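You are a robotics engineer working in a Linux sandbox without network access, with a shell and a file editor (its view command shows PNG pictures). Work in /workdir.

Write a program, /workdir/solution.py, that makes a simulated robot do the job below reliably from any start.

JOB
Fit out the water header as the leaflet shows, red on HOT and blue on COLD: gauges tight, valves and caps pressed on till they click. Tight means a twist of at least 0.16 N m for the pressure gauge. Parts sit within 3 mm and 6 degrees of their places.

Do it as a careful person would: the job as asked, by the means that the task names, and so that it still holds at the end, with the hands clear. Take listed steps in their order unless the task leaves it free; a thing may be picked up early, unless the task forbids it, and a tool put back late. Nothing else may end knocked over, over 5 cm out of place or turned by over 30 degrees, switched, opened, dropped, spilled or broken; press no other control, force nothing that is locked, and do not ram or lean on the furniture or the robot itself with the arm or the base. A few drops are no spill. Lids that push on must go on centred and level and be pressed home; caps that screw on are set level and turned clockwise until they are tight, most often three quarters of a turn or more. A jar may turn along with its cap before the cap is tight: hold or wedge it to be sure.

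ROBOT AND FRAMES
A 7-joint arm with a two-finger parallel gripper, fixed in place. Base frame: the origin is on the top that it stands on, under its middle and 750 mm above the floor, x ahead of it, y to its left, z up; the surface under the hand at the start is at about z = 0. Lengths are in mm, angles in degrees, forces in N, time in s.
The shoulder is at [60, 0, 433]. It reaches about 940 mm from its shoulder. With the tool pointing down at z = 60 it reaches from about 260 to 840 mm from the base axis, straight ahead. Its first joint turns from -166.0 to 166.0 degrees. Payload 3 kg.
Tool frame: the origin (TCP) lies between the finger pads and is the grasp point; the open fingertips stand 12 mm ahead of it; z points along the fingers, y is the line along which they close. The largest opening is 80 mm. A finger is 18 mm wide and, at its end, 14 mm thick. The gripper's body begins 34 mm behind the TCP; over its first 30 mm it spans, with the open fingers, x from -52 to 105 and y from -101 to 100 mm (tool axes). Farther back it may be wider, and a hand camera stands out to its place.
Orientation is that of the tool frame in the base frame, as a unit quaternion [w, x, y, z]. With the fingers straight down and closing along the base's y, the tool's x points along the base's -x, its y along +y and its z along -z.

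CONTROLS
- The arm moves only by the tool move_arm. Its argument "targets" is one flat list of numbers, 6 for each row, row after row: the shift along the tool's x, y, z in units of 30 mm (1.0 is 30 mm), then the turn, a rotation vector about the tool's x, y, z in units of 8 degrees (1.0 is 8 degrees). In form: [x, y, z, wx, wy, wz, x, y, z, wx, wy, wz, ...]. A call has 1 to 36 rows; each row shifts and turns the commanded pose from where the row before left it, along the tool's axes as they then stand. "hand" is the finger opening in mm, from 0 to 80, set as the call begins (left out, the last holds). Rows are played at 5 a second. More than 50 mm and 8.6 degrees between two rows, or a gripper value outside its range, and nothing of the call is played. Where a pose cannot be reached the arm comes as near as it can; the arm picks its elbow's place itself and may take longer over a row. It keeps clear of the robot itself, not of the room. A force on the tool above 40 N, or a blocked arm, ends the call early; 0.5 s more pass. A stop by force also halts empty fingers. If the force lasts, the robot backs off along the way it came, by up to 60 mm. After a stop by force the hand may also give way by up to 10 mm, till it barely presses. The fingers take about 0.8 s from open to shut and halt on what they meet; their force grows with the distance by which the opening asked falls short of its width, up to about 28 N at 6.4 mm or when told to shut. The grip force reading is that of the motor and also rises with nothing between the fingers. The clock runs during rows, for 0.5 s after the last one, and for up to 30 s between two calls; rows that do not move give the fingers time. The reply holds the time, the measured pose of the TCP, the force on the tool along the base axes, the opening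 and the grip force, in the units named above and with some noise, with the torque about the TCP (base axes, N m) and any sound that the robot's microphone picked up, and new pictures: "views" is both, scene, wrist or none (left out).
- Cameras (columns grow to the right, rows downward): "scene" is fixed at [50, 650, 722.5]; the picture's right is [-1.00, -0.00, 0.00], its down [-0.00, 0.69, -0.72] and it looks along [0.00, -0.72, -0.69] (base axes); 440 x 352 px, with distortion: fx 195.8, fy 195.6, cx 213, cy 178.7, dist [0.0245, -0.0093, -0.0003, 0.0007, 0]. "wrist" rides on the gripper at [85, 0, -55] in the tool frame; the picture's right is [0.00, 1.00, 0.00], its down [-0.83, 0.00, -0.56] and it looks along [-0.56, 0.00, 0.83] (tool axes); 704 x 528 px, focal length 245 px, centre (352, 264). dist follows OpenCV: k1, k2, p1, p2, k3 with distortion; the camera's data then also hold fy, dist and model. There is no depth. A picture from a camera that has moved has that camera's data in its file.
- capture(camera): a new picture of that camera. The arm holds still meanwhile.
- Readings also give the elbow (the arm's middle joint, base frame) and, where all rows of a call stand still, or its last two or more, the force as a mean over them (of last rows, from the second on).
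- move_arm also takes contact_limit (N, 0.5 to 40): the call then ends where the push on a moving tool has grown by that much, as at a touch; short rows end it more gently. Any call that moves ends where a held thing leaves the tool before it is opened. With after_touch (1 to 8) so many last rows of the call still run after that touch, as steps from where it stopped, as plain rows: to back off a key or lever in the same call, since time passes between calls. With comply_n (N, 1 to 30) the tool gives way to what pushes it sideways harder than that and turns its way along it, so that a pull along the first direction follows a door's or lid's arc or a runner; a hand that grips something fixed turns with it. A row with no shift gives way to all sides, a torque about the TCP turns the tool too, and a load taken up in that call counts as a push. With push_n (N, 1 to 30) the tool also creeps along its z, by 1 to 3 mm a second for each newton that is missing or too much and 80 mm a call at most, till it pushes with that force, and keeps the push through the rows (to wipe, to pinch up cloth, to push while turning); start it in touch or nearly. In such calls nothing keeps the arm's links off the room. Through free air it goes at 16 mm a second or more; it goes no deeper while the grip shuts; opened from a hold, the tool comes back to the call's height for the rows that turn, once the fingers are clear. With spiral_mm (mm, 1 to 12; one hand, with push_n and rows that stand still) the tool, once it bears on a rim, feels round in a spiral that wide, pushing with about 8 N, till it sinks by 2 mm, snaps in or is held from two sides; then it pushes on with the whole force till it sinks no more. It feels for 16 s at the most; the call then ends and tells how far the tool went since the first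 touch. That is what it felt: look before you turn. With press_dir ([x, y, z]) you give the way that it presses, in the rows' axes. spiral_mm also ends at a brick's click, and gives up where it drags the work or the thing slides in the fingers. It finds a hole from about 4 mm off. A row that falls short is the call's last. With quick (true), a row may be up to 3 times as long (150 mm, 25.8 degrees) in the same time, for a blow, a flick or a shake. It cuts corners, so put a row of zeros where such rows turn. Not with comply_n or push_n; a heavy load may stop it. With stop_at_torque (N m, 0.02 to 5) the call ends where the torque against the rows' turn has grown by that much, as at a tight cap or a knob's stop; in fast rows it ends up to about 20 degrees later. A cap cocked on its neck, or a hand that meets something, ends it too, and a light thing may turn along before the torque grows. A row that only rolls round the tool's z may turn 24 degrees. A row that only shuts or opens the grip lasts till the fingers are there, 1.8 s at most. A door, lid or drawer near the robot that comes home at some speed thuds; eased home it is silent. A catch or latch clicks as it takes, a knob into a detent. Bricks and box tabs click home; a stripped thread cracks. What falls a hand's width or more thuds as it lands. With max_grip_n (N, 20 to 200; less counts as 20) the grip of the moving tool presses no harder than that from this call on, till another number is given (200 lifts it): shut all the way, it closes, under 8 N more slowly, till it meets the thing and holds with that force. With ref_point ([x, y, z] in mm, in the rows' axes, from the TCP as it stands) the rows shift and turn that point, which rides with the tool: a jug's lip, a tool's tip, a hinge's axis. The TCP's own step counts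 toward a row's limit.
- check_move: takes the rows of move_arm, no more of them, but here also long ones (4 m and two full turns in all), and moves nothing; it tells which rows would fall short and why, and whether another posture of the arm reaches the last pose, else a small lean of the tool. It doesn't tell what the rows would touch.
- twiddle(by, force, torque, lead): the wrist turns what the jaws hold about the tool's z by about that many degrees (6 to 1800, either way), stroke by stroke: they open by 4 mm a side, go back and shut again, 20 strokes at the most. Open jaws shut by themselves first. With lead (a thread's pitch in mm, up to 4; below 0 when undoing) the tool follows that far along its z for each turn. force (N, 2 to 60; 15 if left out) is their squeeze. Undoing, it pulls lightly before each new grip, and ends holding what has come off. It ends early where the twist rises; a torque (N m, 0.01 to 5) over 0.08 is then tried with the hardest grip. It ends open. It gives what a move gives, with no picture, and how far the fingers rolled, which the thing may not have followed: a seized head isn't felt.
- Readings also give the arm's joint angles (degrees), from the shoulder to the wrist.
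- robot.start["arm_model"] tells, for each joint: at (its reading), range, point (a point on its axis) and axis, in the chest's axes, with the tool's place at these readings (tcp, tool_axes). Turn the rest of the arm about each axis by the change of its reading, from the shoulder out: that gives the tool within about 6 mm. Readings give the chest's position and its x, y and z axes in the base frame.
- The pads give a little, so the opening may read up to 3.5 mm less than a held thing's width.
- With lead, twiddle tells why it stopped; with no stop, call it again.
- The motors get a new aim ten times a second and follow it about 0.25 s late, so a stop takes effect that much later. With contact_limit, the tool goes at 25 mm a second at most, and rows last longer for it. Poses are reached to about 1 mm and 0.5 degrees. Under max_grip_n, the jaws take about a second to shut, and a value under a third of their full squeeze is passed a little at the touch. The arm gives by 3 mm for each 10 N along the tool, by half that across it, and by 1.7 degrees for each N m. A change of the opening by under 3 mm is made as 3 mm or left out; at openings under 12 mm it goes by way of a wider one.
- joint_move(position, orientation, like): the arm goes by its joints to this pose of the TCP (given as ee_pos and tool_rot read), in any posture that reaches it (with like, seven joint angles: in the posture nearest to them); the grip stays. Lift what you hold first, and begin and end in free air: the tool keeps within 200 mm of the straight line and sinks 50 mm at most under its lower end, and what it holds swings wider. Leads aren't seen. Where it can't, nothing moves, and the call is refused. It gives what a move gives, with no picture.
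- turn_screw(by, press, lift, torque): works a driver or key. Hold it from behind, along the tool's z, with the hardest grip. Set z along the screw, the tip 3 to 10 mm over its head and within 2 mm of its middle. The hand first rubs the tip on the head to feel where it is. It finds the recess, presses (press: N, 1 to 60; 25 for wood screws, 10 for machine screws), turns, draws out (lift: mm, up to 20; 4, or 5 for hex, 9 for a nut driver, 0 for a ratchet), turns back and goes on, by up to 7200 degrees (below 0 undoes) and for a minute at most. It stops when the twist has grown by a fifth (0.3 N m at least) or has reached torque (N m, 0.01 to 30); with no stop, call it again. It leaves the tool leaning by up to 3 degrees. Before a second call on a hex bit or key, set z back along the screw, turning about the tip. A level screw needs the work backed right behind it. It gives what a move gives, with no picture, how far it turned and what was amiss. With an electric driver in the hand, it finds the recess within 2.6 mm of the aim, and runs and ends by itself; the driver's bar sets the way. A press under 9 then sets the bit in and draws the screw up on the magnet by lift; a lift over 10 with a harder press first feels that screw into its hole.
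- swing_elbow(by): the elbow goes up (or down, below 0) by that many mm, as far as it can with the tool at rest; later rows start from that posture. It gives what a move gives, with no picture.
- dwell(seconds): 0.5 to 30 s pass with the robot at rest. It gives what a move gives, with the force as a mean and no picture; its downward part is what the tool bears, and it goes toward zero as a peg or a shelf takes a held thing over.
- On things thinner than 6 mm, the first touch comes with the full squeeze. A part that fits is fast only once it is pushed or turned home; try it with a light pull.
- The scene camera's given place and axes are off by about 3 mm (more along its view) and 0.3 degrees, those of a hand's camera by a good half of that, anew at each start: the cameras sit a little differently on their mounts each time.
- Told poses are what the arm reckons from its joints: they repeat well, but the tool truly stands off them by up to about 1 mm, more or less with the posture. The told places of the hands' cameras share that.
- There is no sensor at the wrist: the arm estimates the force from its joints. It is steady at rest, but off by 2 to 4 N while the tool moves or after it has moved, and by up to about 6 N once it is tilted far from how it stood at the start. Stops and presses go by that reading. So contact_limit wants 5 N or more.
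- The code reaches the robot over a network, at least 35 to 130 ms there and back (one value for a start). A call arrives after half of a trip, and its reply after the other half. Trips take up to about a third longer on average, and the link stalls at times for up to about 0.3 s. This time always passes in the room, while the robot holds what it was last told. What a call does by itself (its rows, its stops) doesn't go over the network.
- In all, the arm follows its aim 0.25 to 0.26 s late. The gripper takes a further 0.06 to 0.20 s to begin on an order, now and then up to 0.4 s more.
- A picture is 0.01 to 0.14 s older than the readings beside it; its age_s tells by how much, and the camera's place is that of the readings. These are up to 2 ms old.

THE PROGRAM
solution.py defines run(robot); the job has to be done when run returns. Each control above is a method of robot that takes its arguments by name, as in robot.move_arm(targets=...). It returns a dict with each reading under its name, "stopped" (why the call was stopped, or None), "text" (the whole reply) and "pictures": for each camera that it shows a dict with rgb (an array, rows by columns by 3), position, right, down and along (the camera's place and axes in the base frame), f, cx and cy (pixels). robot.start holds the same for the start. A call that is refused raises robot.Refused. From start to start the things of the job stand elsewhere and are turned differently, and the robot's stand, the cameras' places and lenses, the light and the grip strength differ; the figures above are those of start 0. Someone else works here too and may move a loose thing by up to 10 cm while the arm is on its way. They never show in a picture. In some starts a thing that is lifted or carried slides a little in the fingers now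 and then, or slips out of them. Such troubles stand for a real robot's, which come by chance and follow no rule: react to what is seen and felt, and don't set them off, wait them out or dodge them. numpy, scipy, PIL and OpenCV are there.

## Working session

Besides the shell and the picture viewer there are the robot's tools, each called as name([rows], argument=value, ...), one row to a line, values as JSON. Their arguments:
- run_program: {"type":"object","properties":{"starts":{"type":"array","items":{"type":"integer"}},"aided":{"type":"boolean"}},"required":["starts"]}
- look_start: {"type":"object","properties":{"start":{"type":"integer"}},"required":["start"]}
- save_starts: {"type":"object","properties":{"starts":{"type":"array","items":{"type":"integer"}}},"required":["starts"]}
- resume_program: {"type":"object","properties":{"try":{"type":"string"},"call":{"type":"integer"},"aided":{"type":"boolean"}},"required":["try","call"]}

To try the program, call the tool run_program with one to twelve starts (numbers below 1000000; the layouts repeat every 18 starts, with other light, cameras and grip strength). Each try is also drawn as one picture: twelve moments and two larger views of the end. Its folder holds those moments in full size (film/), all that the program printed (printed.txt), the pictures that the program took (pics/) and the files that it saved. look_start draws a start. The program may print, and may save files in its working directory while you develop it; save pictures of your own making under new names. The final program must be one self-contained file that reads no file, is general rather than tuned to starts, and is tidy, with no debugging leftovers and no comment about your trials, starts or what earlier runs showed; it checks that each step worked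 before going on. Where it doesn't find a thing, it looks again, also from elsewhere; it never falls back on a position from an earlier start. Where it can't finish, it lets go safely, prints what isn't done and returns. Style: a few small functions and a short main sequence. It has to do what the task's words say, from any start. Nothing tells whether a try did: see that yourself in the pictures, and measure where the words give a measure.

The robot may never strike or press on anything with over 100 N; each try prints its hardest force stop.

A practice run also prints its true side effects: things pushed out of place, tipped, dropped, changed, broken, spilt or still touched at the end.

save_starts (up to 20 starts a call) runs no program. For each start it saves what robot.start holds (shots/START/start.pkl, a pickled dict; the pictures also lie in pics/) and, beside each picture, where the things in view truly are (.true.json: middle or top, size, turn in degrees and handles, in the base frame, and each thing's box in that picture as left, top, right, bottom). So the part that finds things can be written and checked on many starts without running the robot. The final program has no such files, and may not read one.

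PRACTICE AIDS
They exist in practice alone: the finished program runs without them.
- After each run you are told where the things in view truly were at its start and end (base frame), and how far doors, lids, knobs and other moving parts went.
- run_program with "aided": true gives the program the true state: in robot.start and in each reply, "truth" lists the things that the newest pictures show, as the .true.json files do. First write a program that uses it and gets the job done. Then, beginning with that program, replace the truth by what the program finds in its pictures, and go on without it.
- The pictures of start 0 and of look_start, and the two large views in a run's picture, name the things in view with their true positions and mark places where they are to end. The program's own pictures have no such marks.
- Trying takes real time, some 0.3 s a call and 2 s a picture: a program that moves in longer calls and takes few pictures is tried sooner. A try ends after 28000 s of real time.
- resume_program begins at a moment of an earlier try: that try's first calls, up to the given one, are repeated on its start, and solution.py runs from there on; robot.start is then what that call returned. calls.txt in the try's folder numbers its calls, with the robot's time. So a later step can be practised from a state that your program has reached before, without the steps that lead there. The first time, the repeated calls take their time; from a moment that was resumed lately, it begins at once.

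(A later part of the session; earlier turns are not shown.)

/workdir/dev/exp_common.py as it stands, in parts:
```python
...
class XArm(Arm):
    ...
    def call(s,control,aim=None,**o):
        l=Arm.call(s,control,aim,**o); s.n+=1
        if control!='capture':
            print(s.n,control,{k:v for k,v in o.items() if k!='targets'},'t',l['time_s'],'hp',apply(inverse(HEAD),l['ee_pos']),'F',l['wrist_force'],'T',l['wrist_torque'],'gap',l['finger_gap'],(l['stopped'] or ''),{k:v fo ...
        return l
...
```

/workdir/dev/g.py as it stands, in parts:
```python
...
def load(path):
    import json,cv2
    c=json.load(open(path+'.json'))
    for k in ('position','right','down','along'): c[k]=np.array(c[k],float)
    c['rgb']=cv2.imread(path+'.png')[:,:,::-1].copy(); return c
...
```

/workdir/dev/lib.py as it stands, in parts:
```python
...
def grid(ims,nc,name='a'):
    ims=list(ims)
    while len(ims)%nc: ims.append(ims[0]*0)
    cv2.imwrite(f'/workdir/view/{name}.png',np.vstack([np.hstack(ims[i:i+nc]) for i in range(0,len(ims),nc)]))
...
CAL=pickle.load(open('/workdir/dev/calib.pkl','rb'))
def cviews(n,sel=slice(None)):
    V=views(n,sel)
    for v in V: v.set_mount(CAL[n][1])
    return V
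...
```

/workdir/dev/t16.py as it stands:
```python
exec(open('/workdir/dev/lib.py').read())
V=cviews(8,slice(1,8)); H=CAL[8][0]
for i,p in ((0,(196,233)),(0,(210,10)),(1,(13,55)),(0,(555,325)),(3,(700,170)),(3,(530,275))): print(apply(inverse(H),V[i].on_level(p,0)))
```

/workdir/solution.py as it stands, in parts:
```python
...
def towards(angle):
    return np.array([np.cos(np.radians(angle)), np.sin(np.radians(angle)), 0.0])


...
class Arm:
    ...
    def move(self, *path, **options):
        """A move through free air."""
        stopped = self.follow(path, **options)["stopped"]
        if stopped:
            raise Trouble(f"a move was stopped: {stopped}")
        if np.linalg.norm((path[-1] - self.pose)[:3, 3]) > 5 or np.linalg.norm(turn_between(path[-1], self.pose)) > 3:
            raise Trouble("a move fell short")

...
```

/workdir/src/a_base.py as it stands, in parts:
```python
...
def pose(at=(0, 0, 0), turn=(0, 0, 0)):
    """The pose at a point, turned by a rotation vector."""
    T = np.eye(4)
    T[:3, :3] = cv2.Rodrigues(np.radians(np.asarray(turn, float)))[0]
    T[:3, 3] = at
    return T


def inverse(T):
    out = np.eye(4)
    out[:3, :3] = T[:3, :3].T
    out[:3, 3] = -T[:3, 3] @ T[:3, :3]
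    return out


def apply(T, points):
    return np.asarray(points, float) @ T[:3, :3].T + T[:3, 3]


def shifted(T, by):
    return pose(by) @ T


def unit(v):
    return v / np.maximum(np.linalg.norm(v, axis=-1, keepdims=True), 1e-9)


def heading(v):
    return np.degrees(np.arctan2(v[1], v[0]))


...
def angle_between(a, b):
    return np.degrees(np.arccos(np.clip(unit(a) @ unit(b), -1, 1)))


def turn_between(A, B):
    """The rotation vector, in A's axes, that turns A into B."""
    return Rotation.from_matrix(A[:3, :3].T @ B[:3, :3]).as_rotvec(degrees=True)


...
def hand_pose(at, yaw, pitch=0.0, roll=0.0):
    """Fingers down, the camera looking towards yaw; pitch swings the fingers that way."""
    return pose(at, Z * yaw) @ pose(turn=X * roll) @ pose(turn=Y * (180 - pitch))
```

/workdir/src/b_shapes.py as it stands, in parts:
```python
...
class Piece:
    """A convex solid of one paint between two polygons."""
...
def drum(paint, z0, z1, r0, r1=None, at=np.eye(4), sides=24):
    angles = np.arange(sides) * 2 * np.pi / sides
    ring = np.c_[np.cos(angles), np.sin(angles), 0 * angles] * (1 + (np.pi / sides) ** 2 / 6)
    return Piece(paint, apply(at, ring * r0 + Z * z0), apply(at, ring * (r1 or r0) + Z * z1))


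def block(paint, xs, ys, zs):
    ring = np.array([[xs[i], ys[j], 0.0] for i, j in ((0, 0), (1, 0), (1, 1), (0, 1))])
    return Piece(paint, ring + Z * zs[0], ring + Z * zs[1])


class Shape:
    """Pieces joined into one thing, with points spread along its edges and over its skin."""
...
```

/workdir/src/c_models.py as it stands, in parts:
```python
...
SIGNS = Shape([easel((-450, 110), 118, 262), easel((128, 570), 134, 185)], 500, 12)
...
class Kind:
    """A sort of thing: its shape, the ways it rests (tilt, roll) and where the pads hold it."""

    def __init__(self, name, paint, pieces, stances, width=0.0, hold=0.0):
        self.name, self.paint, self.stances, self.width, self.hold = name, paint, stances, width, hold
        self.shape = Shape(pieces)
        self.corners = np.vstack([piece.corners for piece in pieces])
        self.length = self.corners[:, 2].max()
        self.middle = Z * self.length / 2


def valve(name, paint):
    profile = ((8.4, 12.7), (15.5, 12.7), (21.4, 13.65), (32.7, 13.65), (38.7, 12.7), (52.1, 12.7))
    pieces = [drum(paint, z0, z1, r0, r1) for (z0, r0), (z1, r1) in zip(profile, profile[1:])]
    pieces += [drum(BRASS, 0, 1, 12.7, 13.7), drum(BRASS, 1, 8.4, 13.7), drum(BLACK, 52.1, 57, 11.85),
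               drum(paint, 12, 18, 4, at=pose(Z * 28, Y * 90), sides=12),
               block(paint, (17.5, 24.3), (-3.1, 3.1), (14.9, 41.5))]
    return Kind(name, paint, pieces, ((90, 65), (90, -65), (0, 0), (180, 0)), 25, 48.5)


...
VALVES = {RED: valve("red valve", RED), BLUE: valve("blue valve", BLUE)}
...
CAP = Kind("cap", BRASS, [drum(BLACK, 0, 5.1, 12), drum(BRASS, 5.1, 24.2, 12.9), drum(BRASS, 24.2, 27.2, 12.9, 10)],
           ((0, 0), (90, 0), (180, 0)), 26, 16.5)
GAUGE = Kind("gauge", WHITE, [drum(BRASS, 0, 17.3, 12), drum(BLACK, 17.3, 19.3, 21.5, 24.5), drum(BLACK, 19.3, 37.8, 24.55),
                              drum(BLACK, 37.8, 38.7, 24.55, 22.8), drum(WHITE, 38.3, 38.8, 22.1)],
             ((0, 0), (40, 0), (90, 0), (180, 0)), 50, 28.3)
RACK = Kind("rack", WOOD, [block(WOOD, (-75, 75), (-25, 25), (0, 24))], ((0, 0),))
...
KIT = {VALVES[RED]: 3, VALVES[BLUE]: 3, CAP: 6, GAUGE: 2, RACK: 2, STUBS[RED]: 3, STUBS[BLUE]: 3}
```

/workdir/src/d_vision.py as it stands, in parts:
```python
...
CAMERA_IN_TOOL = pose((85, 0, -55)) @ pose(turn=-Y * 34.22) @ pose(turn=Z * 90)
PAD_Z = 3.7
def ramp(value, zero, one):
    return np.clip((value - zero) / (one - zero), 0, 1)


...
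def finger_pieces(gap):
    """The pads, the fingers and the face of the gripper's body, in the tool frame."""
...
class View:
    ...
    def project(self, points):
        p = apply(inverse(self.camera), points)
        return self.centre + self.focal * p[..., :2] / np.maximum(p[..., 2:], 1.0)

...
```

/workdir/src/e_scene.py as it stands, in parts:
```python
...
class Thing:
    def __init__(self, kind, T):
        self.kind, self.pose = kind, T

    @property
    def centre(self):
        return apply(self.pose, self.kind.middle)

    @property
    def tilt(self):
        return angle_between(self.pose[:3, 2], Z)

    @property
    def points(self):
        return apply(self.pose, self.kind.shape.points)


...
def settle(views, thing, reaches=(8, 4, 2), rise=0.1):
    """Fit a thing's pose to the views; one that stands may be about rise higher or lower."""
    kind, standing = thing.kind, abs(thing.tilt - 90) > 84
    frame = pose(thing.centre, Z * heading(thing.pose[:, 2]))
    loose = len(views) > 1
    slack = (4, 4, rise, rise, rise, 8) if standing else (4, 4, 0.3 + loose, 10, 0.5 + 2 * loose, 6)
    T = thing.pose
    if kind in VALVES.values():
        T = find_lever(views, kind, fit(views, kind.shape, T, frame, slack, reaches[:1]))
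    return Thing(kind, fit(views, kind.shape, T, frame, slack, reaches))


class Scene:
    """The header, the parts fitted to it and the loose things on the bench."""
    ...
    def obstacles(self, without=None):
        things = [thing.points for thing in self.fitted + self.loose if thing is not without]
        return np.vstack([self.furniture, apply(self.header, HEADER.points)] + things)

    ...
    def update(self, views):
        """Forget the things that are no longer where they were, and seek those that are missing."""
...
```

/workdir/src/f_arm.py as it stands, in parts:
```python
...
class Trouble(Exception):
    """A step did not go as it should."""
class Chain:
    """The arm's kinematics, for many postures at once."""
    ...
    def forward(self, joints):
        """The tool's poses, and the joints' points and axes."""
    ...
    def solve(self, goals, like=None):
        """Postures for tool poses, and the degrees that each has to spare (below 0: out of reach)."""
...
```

```bash
cd /workdir; python3 - <<'E'
import re
s=open('src/c_models.py').read()
s=s.replace('''    """A sort of thing: its shape, the ways it rests (tilt, roll) and where the pads hold it."""

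    def __init__(self, name, paint, pieces, stances, width=0.0, hold=0.0):
        self.name, self.paint, self.stances, self.width, self.hold = name, paint, stances, width, hold''','''    """A sort of thing: its shape, the ways it rests (tilt, roll) and where along it the pads hold it."""

    def __init__(self, name, paint, pieces, stances, width=0.0, holds=()):
        self.name, self.paint, self.stances, self.width, self.holds = name, paint, stances, width, holds''')
s=s.replace("25, 48.5)","25, (48.5, 50, 51.5, 5))").replace("16, 69)","16, (69, 40, 11))").replace("26, 16.5)","26, (16.5, 11))").replace("50, 28.3)","50, (28.3,))")
open('src/c_models.py','w').write(s)
E
cat > src/g_plan.py <<'E'


# ---------------------------------------------------------------- planning

FINGERS = Shape(finger_pieces(20)[1:], 500, 6).points
BODY = Shape([block(WHITE, (-52, 105), (-101, 101), (-64, -34)), block(WHITE, (-56, 108), (-102, 102), (-100, -64))],
             500, 12).points
BALL = unit(np.array([p for p in itertools.product((-1, 0, 1), (-1, 0, 1), (-1, -0.4, 0)) if any(p[:2]) or p[2] == -1]))
NEVER = np.inf


def hand_points(gap):
    return np.vstack([FINGERS + np.sign(FINGERS) * Y * (gap - 20) / 2, BODY])


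def apply_all(poses, points):
    return points @ poses[:, :3, :3].transpose(0, 2, 1) + poses[:, None, :3, 3]


class Relief:
    """The heights of all that stands on the bench, swollen by each of a few margins."""
    CELL, REACH, MARGINS = 2.0, 1100, (3, 6, 12, 20)

    def __init__(self, points):
        heights = np.zeros([2 * int(self.REACH / self.CELL) + 1] * 2, np.int16)
        np.maximum.at(heights, self.cells(points), np.ceil(points[:, 2]).astype(np.int16))
        self.maps = []
        for margin in self.MARGINS:
            size = 2 * int(np.ceil(margin / self.CELL)) + 1
            swollen = cv2.dilate(heights, cv2.getStructuringElement(cv2.MORPH_ELLIPSE, (size, size)))
            self.maps.append(swollen + margin * (swollen > 0))

    def cells(self, points):
        cells = np.round((np.clip(points, -self.REACH, self.REACH) + self.REACH) / self.CELL).astype(int)
        return cells[..., 0], cells[..., 1]

    def room(self, clouds):
        """For each cloud of points, how many of the margins it keeps."""
        cells = self.cells(clouds)
        return sum((clouds[..., 2] > heights[cells]).all(-1) for heights in self.maps)


class Planner:
    """Rates the poses of the hand among the things of the scene, but for one that it handles."""

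    def __init__(self, chain, scene, without=None):
        self.chain, self.scene, self.relief = chain, scene, Relief(scene.obstacles(without))

    def arm_points(self, joints):
        tools, points, axes = self.chain.forward(joints)
        wrist, elbow, back = points[:, 5], points[:, 3], -tools[:, :3, 2]
        balls = [(tools[:, :3, 3] + back * 135, 55), (tools[:, :3, 3] + back * 210, 62), (wrist, 70),
                 (wrist + 65 * axes[:, 5], 60), (wrist - 65 * axes[:, 5], 60),
                 (0.7 * wrist + 0.3 * elbow, 105), (0.4 * wrist + 0.6 * elbow, 95)]
        return np.hstack([centre[:, None] + radius * BALL for centre, radius in balls])

    def costs(self, tools, gap):
        """How tight and how awkward each tool pose is."""
        tools = np.array(tools).reshape(-1, 4, 4)
        costs = np.array([NEVER, 6, 2.5, 0.7, 0])[self.relief.room(apply_all(tools, hand_points(gap)))]
        free = costs < NEVER
        if free.any():
            joints, spare = self.chain.solve(tools[free])
            costs[free] += np.array([NEVER, 6, 3, 1, 0])[self.relief.room(self.arm_points(joints))]
            costs[free] += np.where(spare < 1.5, NEVER, 6 * ramp(spare, 20, 0) ** 2 + 3 * ramp(abs(joints[:, 6] + 45), 110, 160))
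        return costs

    def route(self, start, joints, goal, cloud):
        """The lowest clear way up, across and down for the tool's cloud of points: (poses across, last joints)."""
        for height in range(int(min(start[2, 3], goal[2, 3])), 460, 25):
            ends = [shifted(T, Z * max(0, height - T[2, 3])) for T in (start, goal)]
            (first,), _ = self.chain.solve(ends[:1], joints)
            (last,), (spare,) = self.chain.solve(ends[1:])
            steps = np.linspace(first, last, int(abs(last - first).max() / 2) + 2)
            tools = self.chain.forward(steps)[0]
            clouds = np.hstack([apply_all(tools, cloud), self.arm_points(steps)])
            if spare > 0 and clouds[..., 2].min() > 15 and self.relief.room(clouds).min() >= 3:
                return [ends[0], *thinned(tools), ends[1]], last
        raise Trouble("no clear way for the hand")


def thinned(path):
    """Fewer of the inner poses of a dense path: about one for each row."""
    kept = [path[0]]
    for T, after in zip(path[1:], path[2:]):
        if np.linalg.norm((after - kept[-1])[:3, 3]) > 44 or np.linalg.norm(turn_between(kept[-1], after)) > 7.9:
            kept.append(T)
    return kept[1:]


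class Grasp:
    """A way to take a thing: the tool's pose, and the thing's pose in the hand."""

    def __init__(self, thing, hold, yaw, pitch, endwise=False):
        kind, pads = thing.kind, apply(thing.pose, Z * hold)
        self.thing, self.way, self.width = thing, (hold, yaw, pitch, endwise), kind.length if endwise else kind.width
        self.opening = min(self.width + 18, 78)
        self.tool = hand_pose(pads, yaw, pitch) @ pose(-Z * PAD_Z)
        lowest = min(apply(self.tool, FINGERS)[:, 2].min() - 3, apply(self.tool, BODY)[:, 2].min() - 6)
        rise = max(-lowest, 2.5 * (not thing.on_end))
        self.tool = shifted(self.tool, Z * rise)
        self.held = inverse(self.tool) @ thing.pose
        x, y, z = apply(self.held, kind.shape.points).T
        in_the_way = (abs(x) < 9.5) & (abs(y) > self.width / 2 + 2) & (z < 12.5)
        self.cost = NEVER if rise > 7 or z.min() < -30 or in_the_way.any() else 0.0
        self.lean = angle_between(self.held[:3, 2], -Z)


def grasps(planner, thing):
    """The ways in which the hand can take a thing, the easiest first."""
    kind, along = thing.kind, heading(thing.pose[:, 2])
    yaws = heading(thing.pose[:, 0]) + np.arange(0, 360, 15) if thing.on_end else (along, along + 180)
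    holds = kind.holds[:1] if thing.tilt < 10 else kind.holds
    found = [Grasp(thing, *way) for way in itertools.product(holds, yaws, range(-45, 46, 15))]
    if not thing.on_end and kind in (CAP, *VALVES.values()):
        found += [Grasp(thing, kind.length / 2, along + side, pitch, True) for side in (-90, 90) for pitch in range(-45, 46, 15)]
    found = [grasp for grasp in found if grasp.cost < NEVER]
    for opening in {grasp.opening for grasp in found}:
        alike = [grasp for grasp in found if grasp.opening == opening]
        for grasp, cost in zip(alike, planner.costs([grasp.tool for grasp in alike], opening)):
            hold, _, pitch, endwise = grasp.way
            grasp.cost = cost + abs(pitch) / 15 + (5 if endwise else 0.3 * kind.holds.index(hold))
    return sorted((grasp for grasp in found if grasp.cost < NEVER), key=lambda grasp: grasp.cost)
E
python3 - <<'E'
s=open('/workdir/src/e_scene.py').read()
s=s.replace('''    @property
    def points(self):''','''    @property
    def on_end(self):
        return abs(self.tilt - 90) > 80

    @property
    def points(self):''')
s=s.replace("kind, standing = thing.kind, abs(thing.tilt - 90) > 84","kind = thing.kind").replace("(4, 4, rise, rise, rise, 8) if standing else","(4, 4, rise, rise, rise, 8) if thing.on_end else")
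open('/workdir/src/e_scene.py','w').write(s)
E
cat > dev/t19.py <<'E'
exec(open('/workdir/dev/lib.py').read())
import time
for n in eval(sys.argv[1]):
    f=f'/workdir/dev/things{n}.pkl'
    S=Scene(CAL[n][0])
    if not os.path.exists(f):
        S.update(cviews(n,slice(1,7))); pickle.dump([(t.kind.name,t.pose) for t in S.loose],open(f,'wb'))
    K={k.name:k for k in KIT}; S.loose=[Thing(K[a],T) for a,T in pickle.load(open(f,'rb'))]
    C=Chain(pickle.load(open(f'/workdir/shots/{n}/start.pkl','rb')))
    t0=time.time(); out=[]
    for t in S.loose:
        if t.kind is RACK: continue
        P=Planner(C,S,t); G=grasps(P,t)
        up=[g for g in G if g.lean<(50 if t.tilt>10 else 1)]
        if not G or G[0].cost>3 or (t.tilt<10 and not up): out.append(f'{t.kind.name} h{apply(inverse(S.header),t.centre)[:2].round()} r{np.linalg.norm(t.centre[:2]-[60,0]):.0f} n{len(G)}'+(f' c{G[0].cost:.1f} p{G[0].way[2]} e{G[0].way[3]}' if G else ' NONE'))
    print(n,len(S.loose),round(time.time()-t0,1),' | '.join(out))
E
OMP_NUM_THREADS=1 python3 dev/t19.py 'range(0,9)' > /tmp/a.txt 2>&1 & OMP_NUM_THREADS=1 python3 dev/t19.py 'range(9,18)' > /tmp/b.txt 2>&1; wait; cat /tmp/a.txt /tmp/b.txt
```

```text
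0 22 1.6 red valve h[  38. -211.] r239 n9 c3.3 p-15 eFalse | blue valve h[279.  43.] r586 n0 NONE | cap h[ 134. -109.] r378 n1 c6.0 p0 eFalse | cap h[-152.   -9.] r340 n0 NONE | red stub h[-275. -118.] r259 n20 c5.1 p-15 eFalse | red stub h[-227. -125.] r233 n10 c5.0 p-30 eFalse
1 22 1.8 red valve h[-246.   23.] r430 n0 NONE | red valve h[   0. -150.] r293 n2 c7.6 p0 eFalse | red valve h[-337.   73.] r504 n1 c10.0 p-45 eTrue | cap h[-166.   58.] r456 n0 NONE | cap h[ -68. -147.] r266 n2 c8.8 p0 eFalse | cap h[-315. -115.] r323 n0 NONE | gauge h[359.  71.] r698 n0 NONE
2 22 1.7 red valve h[ -12. -154.] r249 n0 NONE | red valve h[-228.   80.] r548 n0 NONE | red valve h[-384.   76.] r637 n0 NONE | blue valve h[280.  66.] r521 n0 NONE | blue valve h[475.  64.] r633 n3 c9.0 p-45 eFalse | cap h[363.  54.] r554 n0 NONE | cap h[-153.   58.] r495 n0 NONE | cap h[ 125. -188.] r225 n13 c3.1 p-15 eFalse
3 20 1.6 red valve h[-181.  -28.] r415 n0 NONE | gauge h[361.  84.] r725 n0 NONE | red stub h[ -92. -164.] r281 n43 c4.3 p-15 eFalse
4 19 1.3 red valve h[-271.   72.] r471 n0 NONE | cap h[ 120. -101.] r480 n0 NONE | cap h[  68. -109.] r436 n0 NONE | cap h[-152. -210.] r216 n26 c2.8 p-30 eFalse | gauge h[-312. -165.] r240 n2 c5.5 p-45 eFalse
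5 19 1.4 red valve h[-296. -101.] r283 n0 NONE | cap h[ 162. -100.] r404 n0 NONE | cap h[-212.   74.] r425 n0 NONE | cap h[-186. -104.] r246 n0 NONE | cap h[ 47. -97.] r323 n0 NONE | cap h[-424. -243.] r286 n1 c5.5 p-45 eFalse | gauge h[ -98. -113.] r242 n0 NONE
6 20 1.4 red valve h[  30. -146.] r287 n2 c3.8 p0 eFalse | red valve h[-242. -114.] r313 n0 NONE | red valve h[-244.   76.] r493 n0 NONE | blue valve h[ 270. -126.] r466 n8 c3.1 p0 eFalse | cap h[ -63. -120.] r281 n0 NONE | cap h[ -32. -242.] r173 n0 NONE | cap h[193. -98.] r425 n0 NONE | cap h[307.  82.] r634 n0 NONE
7 19 1.5 red valve h[-387. -187.] r237 n2 c4.6 p-45 eFalse | red valve h[  38. -151.] r367 n0 NONE | red valve h[-266.   62.] r442 n0 NONE | blue valve h[ -14. -153.] r327 n0 NONE | cap h[-199.   67.] r449 n0 NONE | cap h[ -82. -131.] r300 n6 c3.4 p0 eFalse | gauge h[-309. -156.] r231 n36 c2.7 p-30 eFalse
8 20 1.4 red valve h[-182.   65.] r526 n0 NONE | blue valve h[ 288. -313.] r201 n2 c10.5 p-45 eTrue | cap h[  15. -106.] r287 n0 NONE | cap h[ -52. -106.] r312 n0 NONE | cap h[ 174. -233.] r165 n2 c9.7 p15 eFalse | cap h[ 170. -184.] r208 n8 c2.2 p-30 eFalse | cap h[  49. -238.] r150 n0 NONE | cap h[ -43. -186.] r240 n0 NONE
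9 19 1.5 red valve h[-286.   82.] r470 n0 NONE | red valve h[-115. -142.] r253 n2 c14.1 p-45 eTrue | red valve h[-183.   80.] r461 n0 NONE | blue valve h[  80. -113.] r387 n0 NONE | cap h[-372. -227.] r231 n2 c5.5 p-45 eFalse | cap h[315.  42.] r666 n6 c4.5 p-15 eFalse
10 22 1.9 red valve h[-183.   69.] r531 n0 NONE | cap h[283.  55.] r473 n3 c6.0 p0 eFalse | cap h[ 103. -152.] r229 n4 c4.7 p-15 eFalse | gauge h[ 211. -142.] r264 n6 c3.1 p0 eFalse | gauge h[-300.   80.] r610 n1 c8.8 p-30 eFalse
11 19 1.5 red valve h[ -24. -133.] r297 n0 NONE | red valve h[-257.   61.] r469 n0 NONE | cap h[ 179. -100.] r451 n0 NONE | cap h[ -91. -155.] r252 n4 c4.0 p-15 eFalse | cap h[ -76. -214.] r202 n1 c9.4 p-15 eFalse | gauge h[-302. -167.] r272 n0 NONE
12 22 1.7 red valve h[-276.   87.] r500 n0 NONE | red valve h[  58. -152.] r277 n4 c4.3 p-15 eFalse | red valve h[ -40. -169.] r220 n1 c5.0 p-30 eFalse | blue valve h[311.  60.] r601 n0 NONE | cap h[-212. -235.] r184 n0 NONE | cap h[ -32. -250.] r146 n0 NONE
13 19 1.6 red valve h[-200.   82.] r483 n0 NONE | cap h[-296.  -99.] r301 n2 c7.0 p-15 eFalse | cap h[274. -79.] r618 n0 NONE | gauge h[-320.   80.] r481 n1 c7.0 p-15 eFalse | gauge h[410.  73.] r816 n0 NONE
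14 19 1.2 red valve h[ -94. -119.] r301 n1 c8.4 p0 eFalse | red valve h[-206.   89.] r486 n0 NONE | red valve h[-318.  102.] r511 n0 NONE | blue valve h[507. -91.] r778 n7 c3.5 p0 eFalse | cap h[-316. -174.] r248 n0 NONE | cap h[-343.  -87.] r339 n8 c4.5 p-30 eFalse | gauge h[-142. -203.] r205 n10 c4.9 p-30 eFalse
15 22 1.8 red valve h[ -82. -113.] r275 n0 NONE | red valve h[ -41. -216.] r198 n0 NONE | red valve h[-183.   68.] r449 n0 NONE | blue valve h[ 151. -134.] r389 n2 c7.5 p0 eTrue | blue valve h[449.  45.] r734 n0 NONE | cap h[-202. -153.] r233 n18 c2.7 p-30 eFalse | cap h[  80. -119.] r348 n0 NONE
16 19 1.4 red valve h[-193.   78.] r434 n0 NONE | red valve h[-104. -171.] r176 n0 NONE | blue valve h[281.  80.] r578 n0 NONE | blue valve h[480.  65.] r718 n1 c3.4 p0 eFalse | cap h[  67. -251.] r200 n12 c3.2 p-30 eFalse | gauge h[-307.   77.] r468 n1 c7.0 p-15 eFalse
17 20 1.3 red valve h[-114. -207.] r220 n0 NONE | red valve h[-265. -136.] r244 n10 c3.8 p-15 eFalse | red valve h[ -41. -114.] r337 n0 NONE | blue valve h[ 212. -151.] r515 n23 c3.1 p0 eFalse | cap h[-156.   52.] r441 n0 NONE | gauge h[-360.   69.] r462 n2 c7.0 p-15 eFalse | gauge h[ 551. -116.] r842 n4 c4.6 p-30 eFalse
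```

```bash
cd /workdir; cat > dev/exp2.py <<'E'
def run(robot):
    a=XArm(robot); P=robot.start['pictures']['scene']; c=np.array(P['position']); al=np.array(P['along'])
    print({k:v for k,v in P.items() if k!='rgb'})
    a.move(shifted(a.pose,Z*100))
    def jm(T):
        q,sp=a.chain.solve([T]); print(q,sp)
        quat=np.roll(Rotation.from_matrix(T[:3,:3]).as_quat(),1)
        try:
            r=a.call('joint_move',position=T[:3,3].tolist(),orientation=quat.tolist(),like=q[0].tolist()); print(r['joint angles'],np.linalg.norm((a.pose-T)[:3,3]))
        except robot.Refused as e: print('refused',e)
    for th in (0,45,80): jm(hand_pose(np.array([60,0,450])+towards(th)*450,th))
    def shot(tag):
        r=a.call('capture',camera='scene'); p=r['pictures']['scene']; pickle.dump((p,a.pose,a.gap),open(f'hand_{tag}.pkl','wb'))
    base=hand_pose((0,0,0),90,44)
    for i,roll in enumerate((90,0,-90,-180)):
        T=base@pose(turn=Z*roll); T=shifted(T,c+240*al-apply(T,(0,0,-60)))
        jm(T); shot(i)
    T=hand_pose((0,0,0),90,134); T=shifted(T,c+240*al-apply(T,(0,0,-40)))
    a.move(base@pose(turn=Z*-90)*[1,1,1,0]+T*[0,0,0,1]); a.move(base*[1,1,1,0]+T*[0,0,0,1]); a.move(T); shot(4)
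    r=robot.check_move(targets=[0,0,-30,0,0,0,0,0,60,0,0,0]); print({k:v for k,v in r.items() if k!='pictures'})
E
cat src/*.py dev/exp_common.py dev/exp2.py > solution.py
```

```text
(no output)
```

run_program(starts=[0])

```text
start 0: the program crashed; ended at 30 s after 15 calls; force stops 0; side effects: none; picture: runs/013_start0/film.png
truly, at the start (base frame, mm): red pipe stub middle [168.0, 206.0, 45.0], turned -54.0 degrees; red pipe stub middle [138.0, 247.0, 45.0], turned -54.0 degrees; red pipe stub middle [108.0, 287.0, 45.0], turned -54.0 degrees; blue pipe stub middle [613.0, -141.0, 45.0], turned -49.0 degrees; blue pipe stub middle [645.0, -179.0, 45.0], turned -49.0 degrees; blue pipe stub middle [678.0, -217.0, 45.0], turned -49.0 degrees; red valve middle [290.0, -40.0, 11.0], turned 161.0 degrees; test cap middle [-44.0, 380.0, 14.0], turned -163.0 degrees; red valve middle [368.0, 22.0, 11.0], turned -43.0 degrees; test cap middle [303.0, 236.0, 14.0], turned 136.0 degrees; red valve middle [107.0, 422.0, 11.0], turned -120.0 degrees; test cap middle [259.0, 317.0, 14.0], turned -18.0 degrees; blue valve middle [649.0, -36.0, 11.0], turned -48.0 degrees; test cap middle [419.0, -134.0, 14.0], turned 32.0 degrees; blue valve middle [676.0, -342.0, 11.0], turned -168.0 degrees; test cap middle [436.0, -38.0, 14.0], turned -14.0 degrees
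truly, at the end (base frame, mm): red pipe stub middle [168.0, 206.0, 45.0], turned -54.0 degrees; red pipe stub middle [138.0, 247.0, 45.0], turned -54.0 degrees; red pipe stub middle [108.0, 287.0, 45.0], turned -54.0 degrees; blue pipe stub middle [613.0, -141.0, 45.0], turned -49.0 degrees; blue pipe stub middle [645.0, -179.0, 45.0], turned -49.0 degrees; test cap middle [-44.0, 380.0, 14.0], turned -163.0 degrees; red valve middle [368.0, 22.0, 11.0], turned -43.0 degrees; test cap middle [303.0, 236.0, 14.0], turned 136.0 degrees; red valve middle [107.0, 422.0, 11.0], turned -120.0 degrees; test cap middle [259.0, 317.0, 14.0], turned -18.0 degrees; blue valve middle [649.0, -36.0, 11.0], turned -48.0 degrees; blue valve middle [676.0, -342.0, 11.0], turned -168.0 degrees; test cap middle [436.0, -38.0, 14.0], turned -14.0 degrees; pressure gauge middle [235.0, 415.0, 19.0], turned 106.0 degrees
57, 0.655617990970857, 0.2648868624815832], 'like': [90.50019288138286, -23.207599316514937, 0.31987054039207224, 148.62688408780267, -2.55983038382313, 10.5861928210119, 3.1833611656645644]} t 13.2 hp [-532.12  -38.38  512.2 ] F [0.3, 0.1, -1.2] T [0.06, -0.25, 0.05] gap 80.0  {}
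[90.0, -23.3, 1.0, 148.7, -1.7, 10.8, 2.5] 0.8549415219673383
[[ 90.51 -23.21   0.32 148.63  -2.59  10.58 -86.78]] [25.37]
9 joint_move {'position': [50.384, 518.9275022275398, 512.731611979681], 'orientation': [-0.374606593415912, 0.9271838545667874, -5.677363698581607e-17, 0.0], 'like': [90.50546571169902, -23.20960050857121, 0.3241385715263486, 148.63158161184242, -2.5885751008729616, 10.58379999498414, -86.78057439266709]} t 16.1 hp [-532.05  -38.17  512.6 ] F [0.8, -0.7, -0.6] T [0.17, -0.29, -0.06] gap 80.0  {}
[90.9, -23.3, -0.1, 148.6, -2.7, 10.9, -86.7] 0.46533318894217157
[[  90.5   -23.22    0.32  148.65   -2.58   10.57 -176.79]] [25.35]
11 joint_move {'position': [50.384, 518.9275022275398, 512.731611979681], 'orientation': [-0.2648868624815833, 0.655617990970857, 0.655617990970857, 0.2648868624815832], 'like': [90.50346708350895, -23.21847024666335, 0.32337024738508235, 148.65147436263518, -2.581953796174752, 10.572687340377836, -176.7891309427284]} t 19.1 hp [-532.12  -38.24  512.1 ] F [0.7, 0.1, -0.2] T [-0.12, -0.25, -0.07] gap 80.0  {}
[92.7, -23.2, -2.1, 148.7, -5.5, 10.6, -174.7] 0.8276152224385975
13 move_arm {} t 22.3 hp [-522.92  -46.15  583.6 ] F [0.8, -0.5, -2.1] T [0.08, -0.22, -0.02] gap 80.0  {}
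14 move_arm {} t 25.4 hp [-523.21  -46.01  584.4 ] F [0.9, -0.8, -1.2] T [0.13, -0.34, -0.02] gap 80.0  {}
15 move_arm {} t 29.7 hp [-523.28  -46.36  584.  ] F [0.9, -1.5, -0.9] T [0.07, -0.3, 0.09] gap 80.0  {'out of reach, approached as far as the arm can': 'row 8 (row 8: joint 5 at its end (1 is at the shoulder); short by 0.0 mm and 7.0 degrees)'}
Traceback (most recent call last):
  File "solution.py", line 945, in run
    a.move(base@pose(turn=Z*-90)*[1,1,1,0]+T*[0,0,0,1]); a.move(base*[1,1,1,0]+T*[0,0,0,1]); a.move(T); shot(4)
                                                                                             ~~~~~~^^^
  File "solution.py", line 772, in move
    raise Trouble("a move fell short")
<run_path>.Trouble: a move fell short
```

```bash
cd /workdir; ls runs/013_start0 runs/013_start0/*/ | head -40; cat > dev/t20.py <<'E'
exec(open('/workdir/dev/lib.py').read())
def proj(p,pts):
    R=np.c_[p['right'],p['down'],p['along']]; q=(np.asarray(pts,float)-p['position'])@R
    K=np.array([[p['f'],0,p['cx']-.5],[0,p.get('fy',p['f']),p['cy']-.5],[0,0,1]])
    return cv2.projectPoints(q,np.zeros(3),np.zeros(3),K,np.array(p['dist']))[0][:,0]
ims=[]
for i in range(4):
    p,T,gap=pickle.load(open(glob.glob(f'/workdir/runs/013_start0/**/hand_{i}.pkl',recursive=True)[0],'rb'))
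    sc=3; im=cv2.resize(p['rgb'][:,:,::-1],None,fx=sc,fy=sc,interpolation=cv2.INTER_CUBIC)
    for pc in finger_pieces(80)[1:]:
        for a,b,_,_ in pc.edges:
            q=(proj(p,apply(T,[a,b]))+.5)*sc; cv2.line(im,tuple(q[0].astype(int)),tuple(q[1].astype(int)),(0,255,0),1)
    ims.append(im[200:830,300:1000])
grid(ims,2)
E
python3 dev/t20.py
```

```text
runs/013_start0:
calls.txt
film
film.png
hand_0.pkl
hand_1.pkl
hand_2.pkl
hand_3.pkl
pics
printed.txt
solution.py

runs/013_start0/film/:
00_0s.png
01_5s.png
02_5s.png
03_10s.png
04_13s.png
05_13s.png
06_16s.png
07_16s.png
08_19s.png
09_25s.png
10_25s.png
11_30s.png

runs/013_start0/pics/:
000_scene.json
000_scene.png
000_wrist.json
000_wrist.png
007_scene.json
007_scene.png
009_scene.json
009_scene.png
011_scene.json
011_scene.png
013_scene.json
013_scene.png
```

View /workdir/view/a.png

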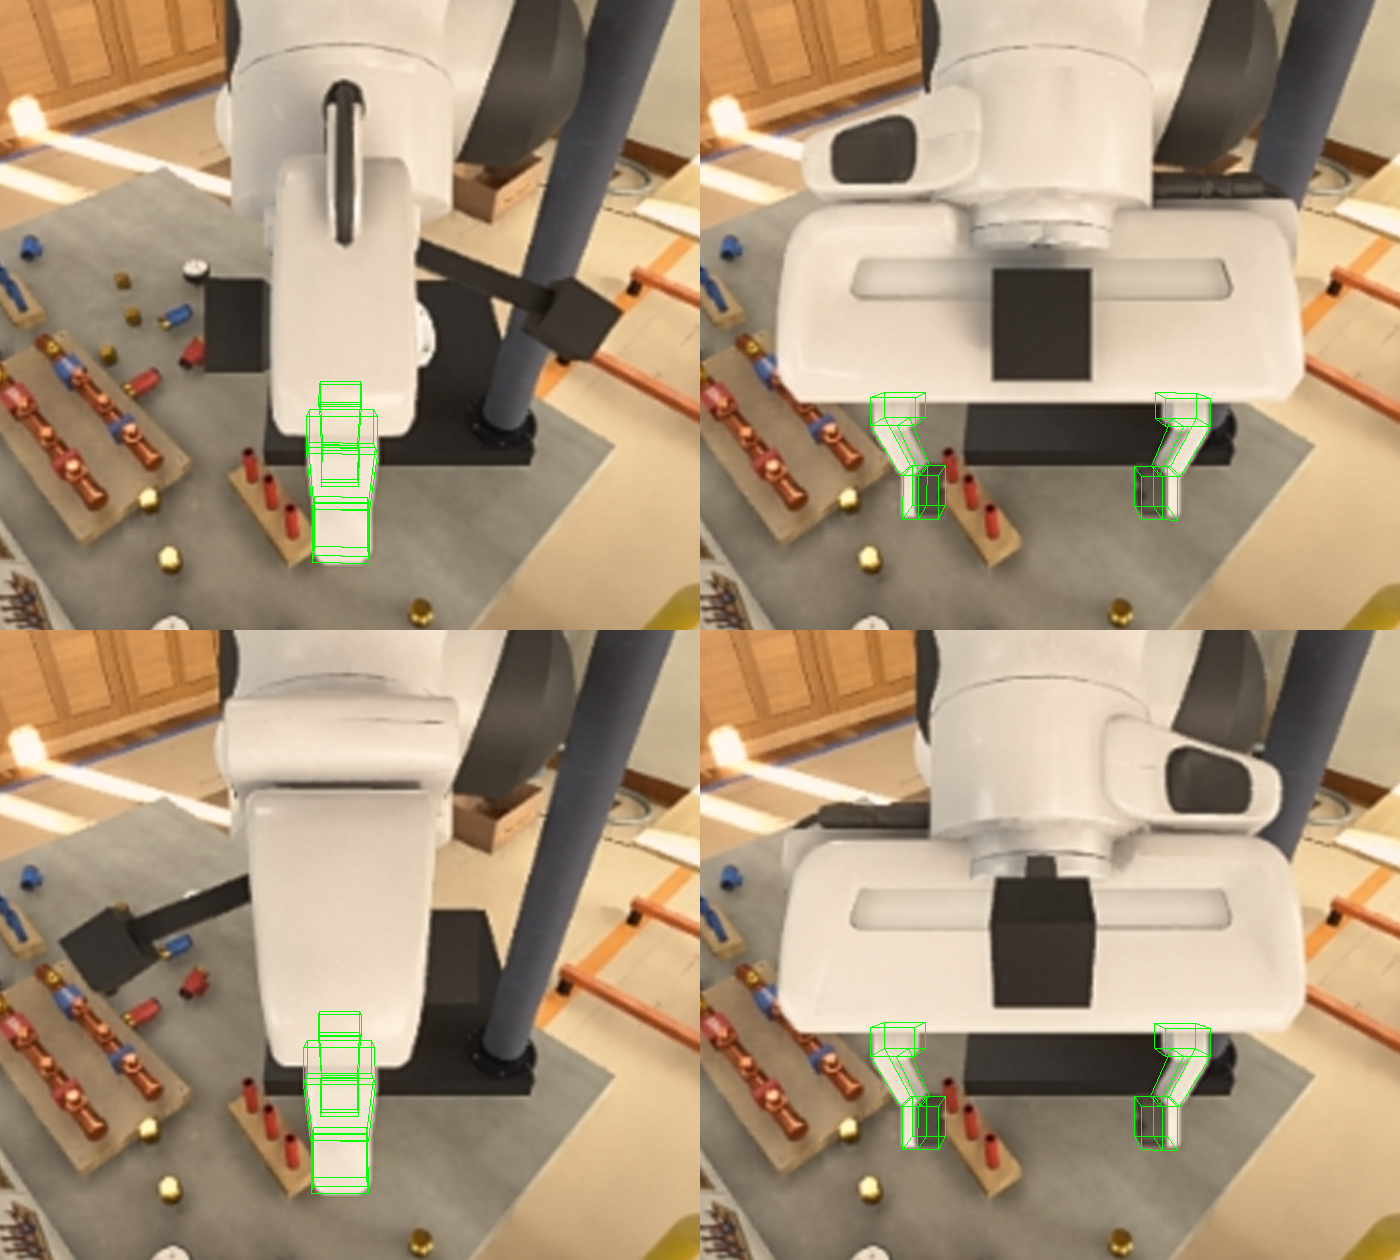

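```bash
cd /workdir; cat > dev/t20.py <<'E'
exec(open('/workdir/dev/lib.py').read())
def proj(p,pts):
    R=np.c_[p['right'],p['down'],p['along']]; q=(np.asarray(pts,float)-p['position'])@R
    K=np.array([[p['f'],0,p['cx']-.5],[0,p.get('fy',p['f']),p['cy']-.5],[0,0,1]])
    return cv2.projectPoints(q,np.zeros(3),np.zeros(3),K,np.array(p['dist']))[0][:,0]
def wedge(paint, foot, top, at=np.eye(4)):
    return Piece(paint, *(apply(at, block(paint, xs, ys, (z, z)).corners[:4]) for xs, ys, z in (foot, top)))
B=[wedge(WHITE,((-29,29),(-100,98),-104),((-20,20),(-102,101),-35)),
   block(BLACK,(-52,-20),(-16,16),(-82,-45)),
   wedge(BLACK,((-13,13),(-13,13),-22),((-13,13),(-13,13),4),CAMERA_IN_TOOL),
   wedge(BLACK,((20,30),(-5,5),-100),((75,85),(-5,5),-62)),
   drum(WHITE,-165,-106,45,sides=12),
   block(WHITE,(-33,33),(0,88),(-142,-104)),block(WHITE,(-8,8),(-102,0),(-120,-60))]
ims=[]
for i in range(4):
    p,T,gap=pickle.load(open(f'/workdir/runs/013_start0/hand_{i}.pkl','rb'))
    sc=3; im=cv2.resize(p['rgb'][:,:,::-1],None,fx=sc,fy=sc,interpolation=cv2.INTER_CUBIC)
    for pc in B:
        for a,b,_,_ in pc.edges:
            q=(proj(p,apply(T,[a,b]))+.5)*sc; cv2.line(im,tuple(q[0].astype(int)),tuple(q[1].astype(int)),(0,200,0),1)
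    ims.append(im[200:700,300:1000])
grid(ims,2)
E
python3 dev/t20.py
```

```text
(no output)
```

View /workdir/view/a.png

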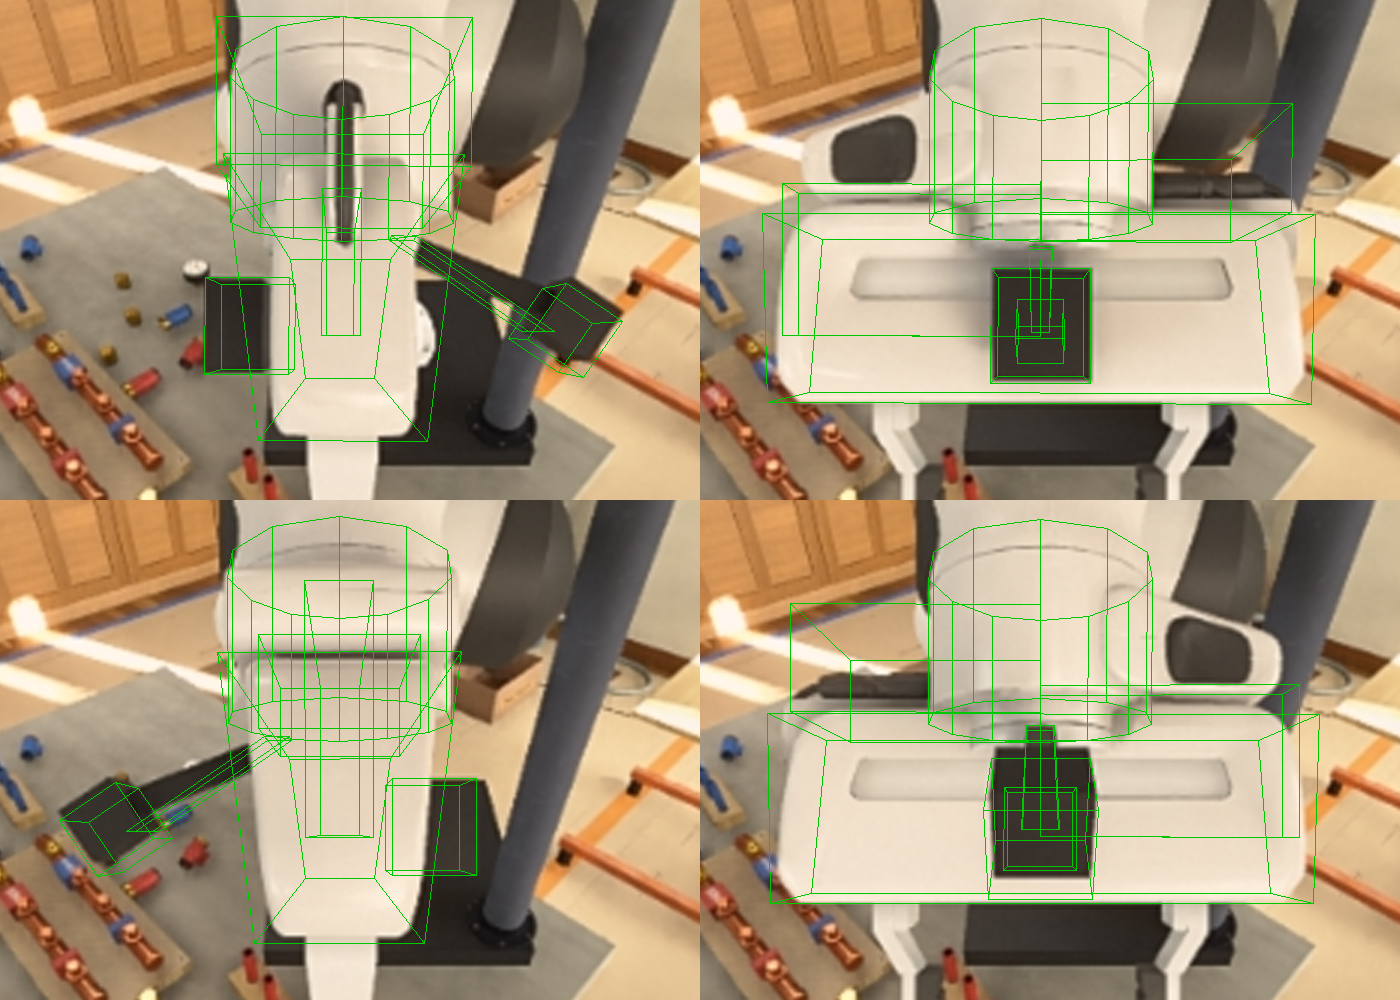

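```bash
cd /workdir; cat > dev/t21.py <<'E'
exec(open('/workdir/dev/lib.py').read())
ims=[]
for n,k in eval(sys.argv[1]):
    v=cviews(n,slice(k,k+1))[0]; H=CAL[n][0]
    im=np.ascontiguousarray(np.clip(v.rgb[:,:,::-1]*300,0,255).astype(np.uint8))
    for pc in SIGNS.pieces:
        for a,b,_,_ in pc.edges:
            if max(a[1],b[1])<390:
                P=apply(H,np.linspace(a,b,40)); ok=apply(inverse(v.camera),P)[:,2]>20
                for q in v.project(P[ok]):
                    if abs(q).max()<2000: cv2.circle(im,tuple(q.round().astype(int)),1,(0,255,0),-1)
    cv2.putText(im,str(n),(5,20),0,.7,(0,255,255),2); ims.append(im[:470])
grid(ims,2)
E
python3 dev/t21.py '[(14,5),(2,5),(14,3),(2,3),(9,4),(16,5)]'; ls dev/t16.py dev/t17.py; head -30 dev/t17.py
```

```text
dev/t16.py
dev/t17.py
exec(open('/workdir/dev/lib.py').read())
ims=[]
for n,p,a in ((7,(435,0),-90),(4,(359,252),-49),(9,(397,-527),-101)):
    V=cviews(n,slice(1,10)); t=Thing(RACK,pose((*p,0),Z*a)); B=best_views(V,t); print([V.index(b) for b in B],judge(B,t))
    for v in B:
        c=v.project(t.centre); x=int(np.clip(c[0]-80,0,544));y=int(np.clip(c[1]-80,0,368))
        ims.append(overlay(v,[(RACK.shape,t.pose)]+[(STUBS[RED].shape,t.pose@pose((k,0,5))) for k in(-50,0,50)],2,(x,y,x+160,y+160)))
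        m=np.dstack([v.paints[BLUE],v.paints[WOOD],v.paints[RED]])[y:y+160,x:x+160]; ims.append(cv2.resize((m*255).astype(np.uint8),None,fx=2,fy=2))
grid(ims,6)
```

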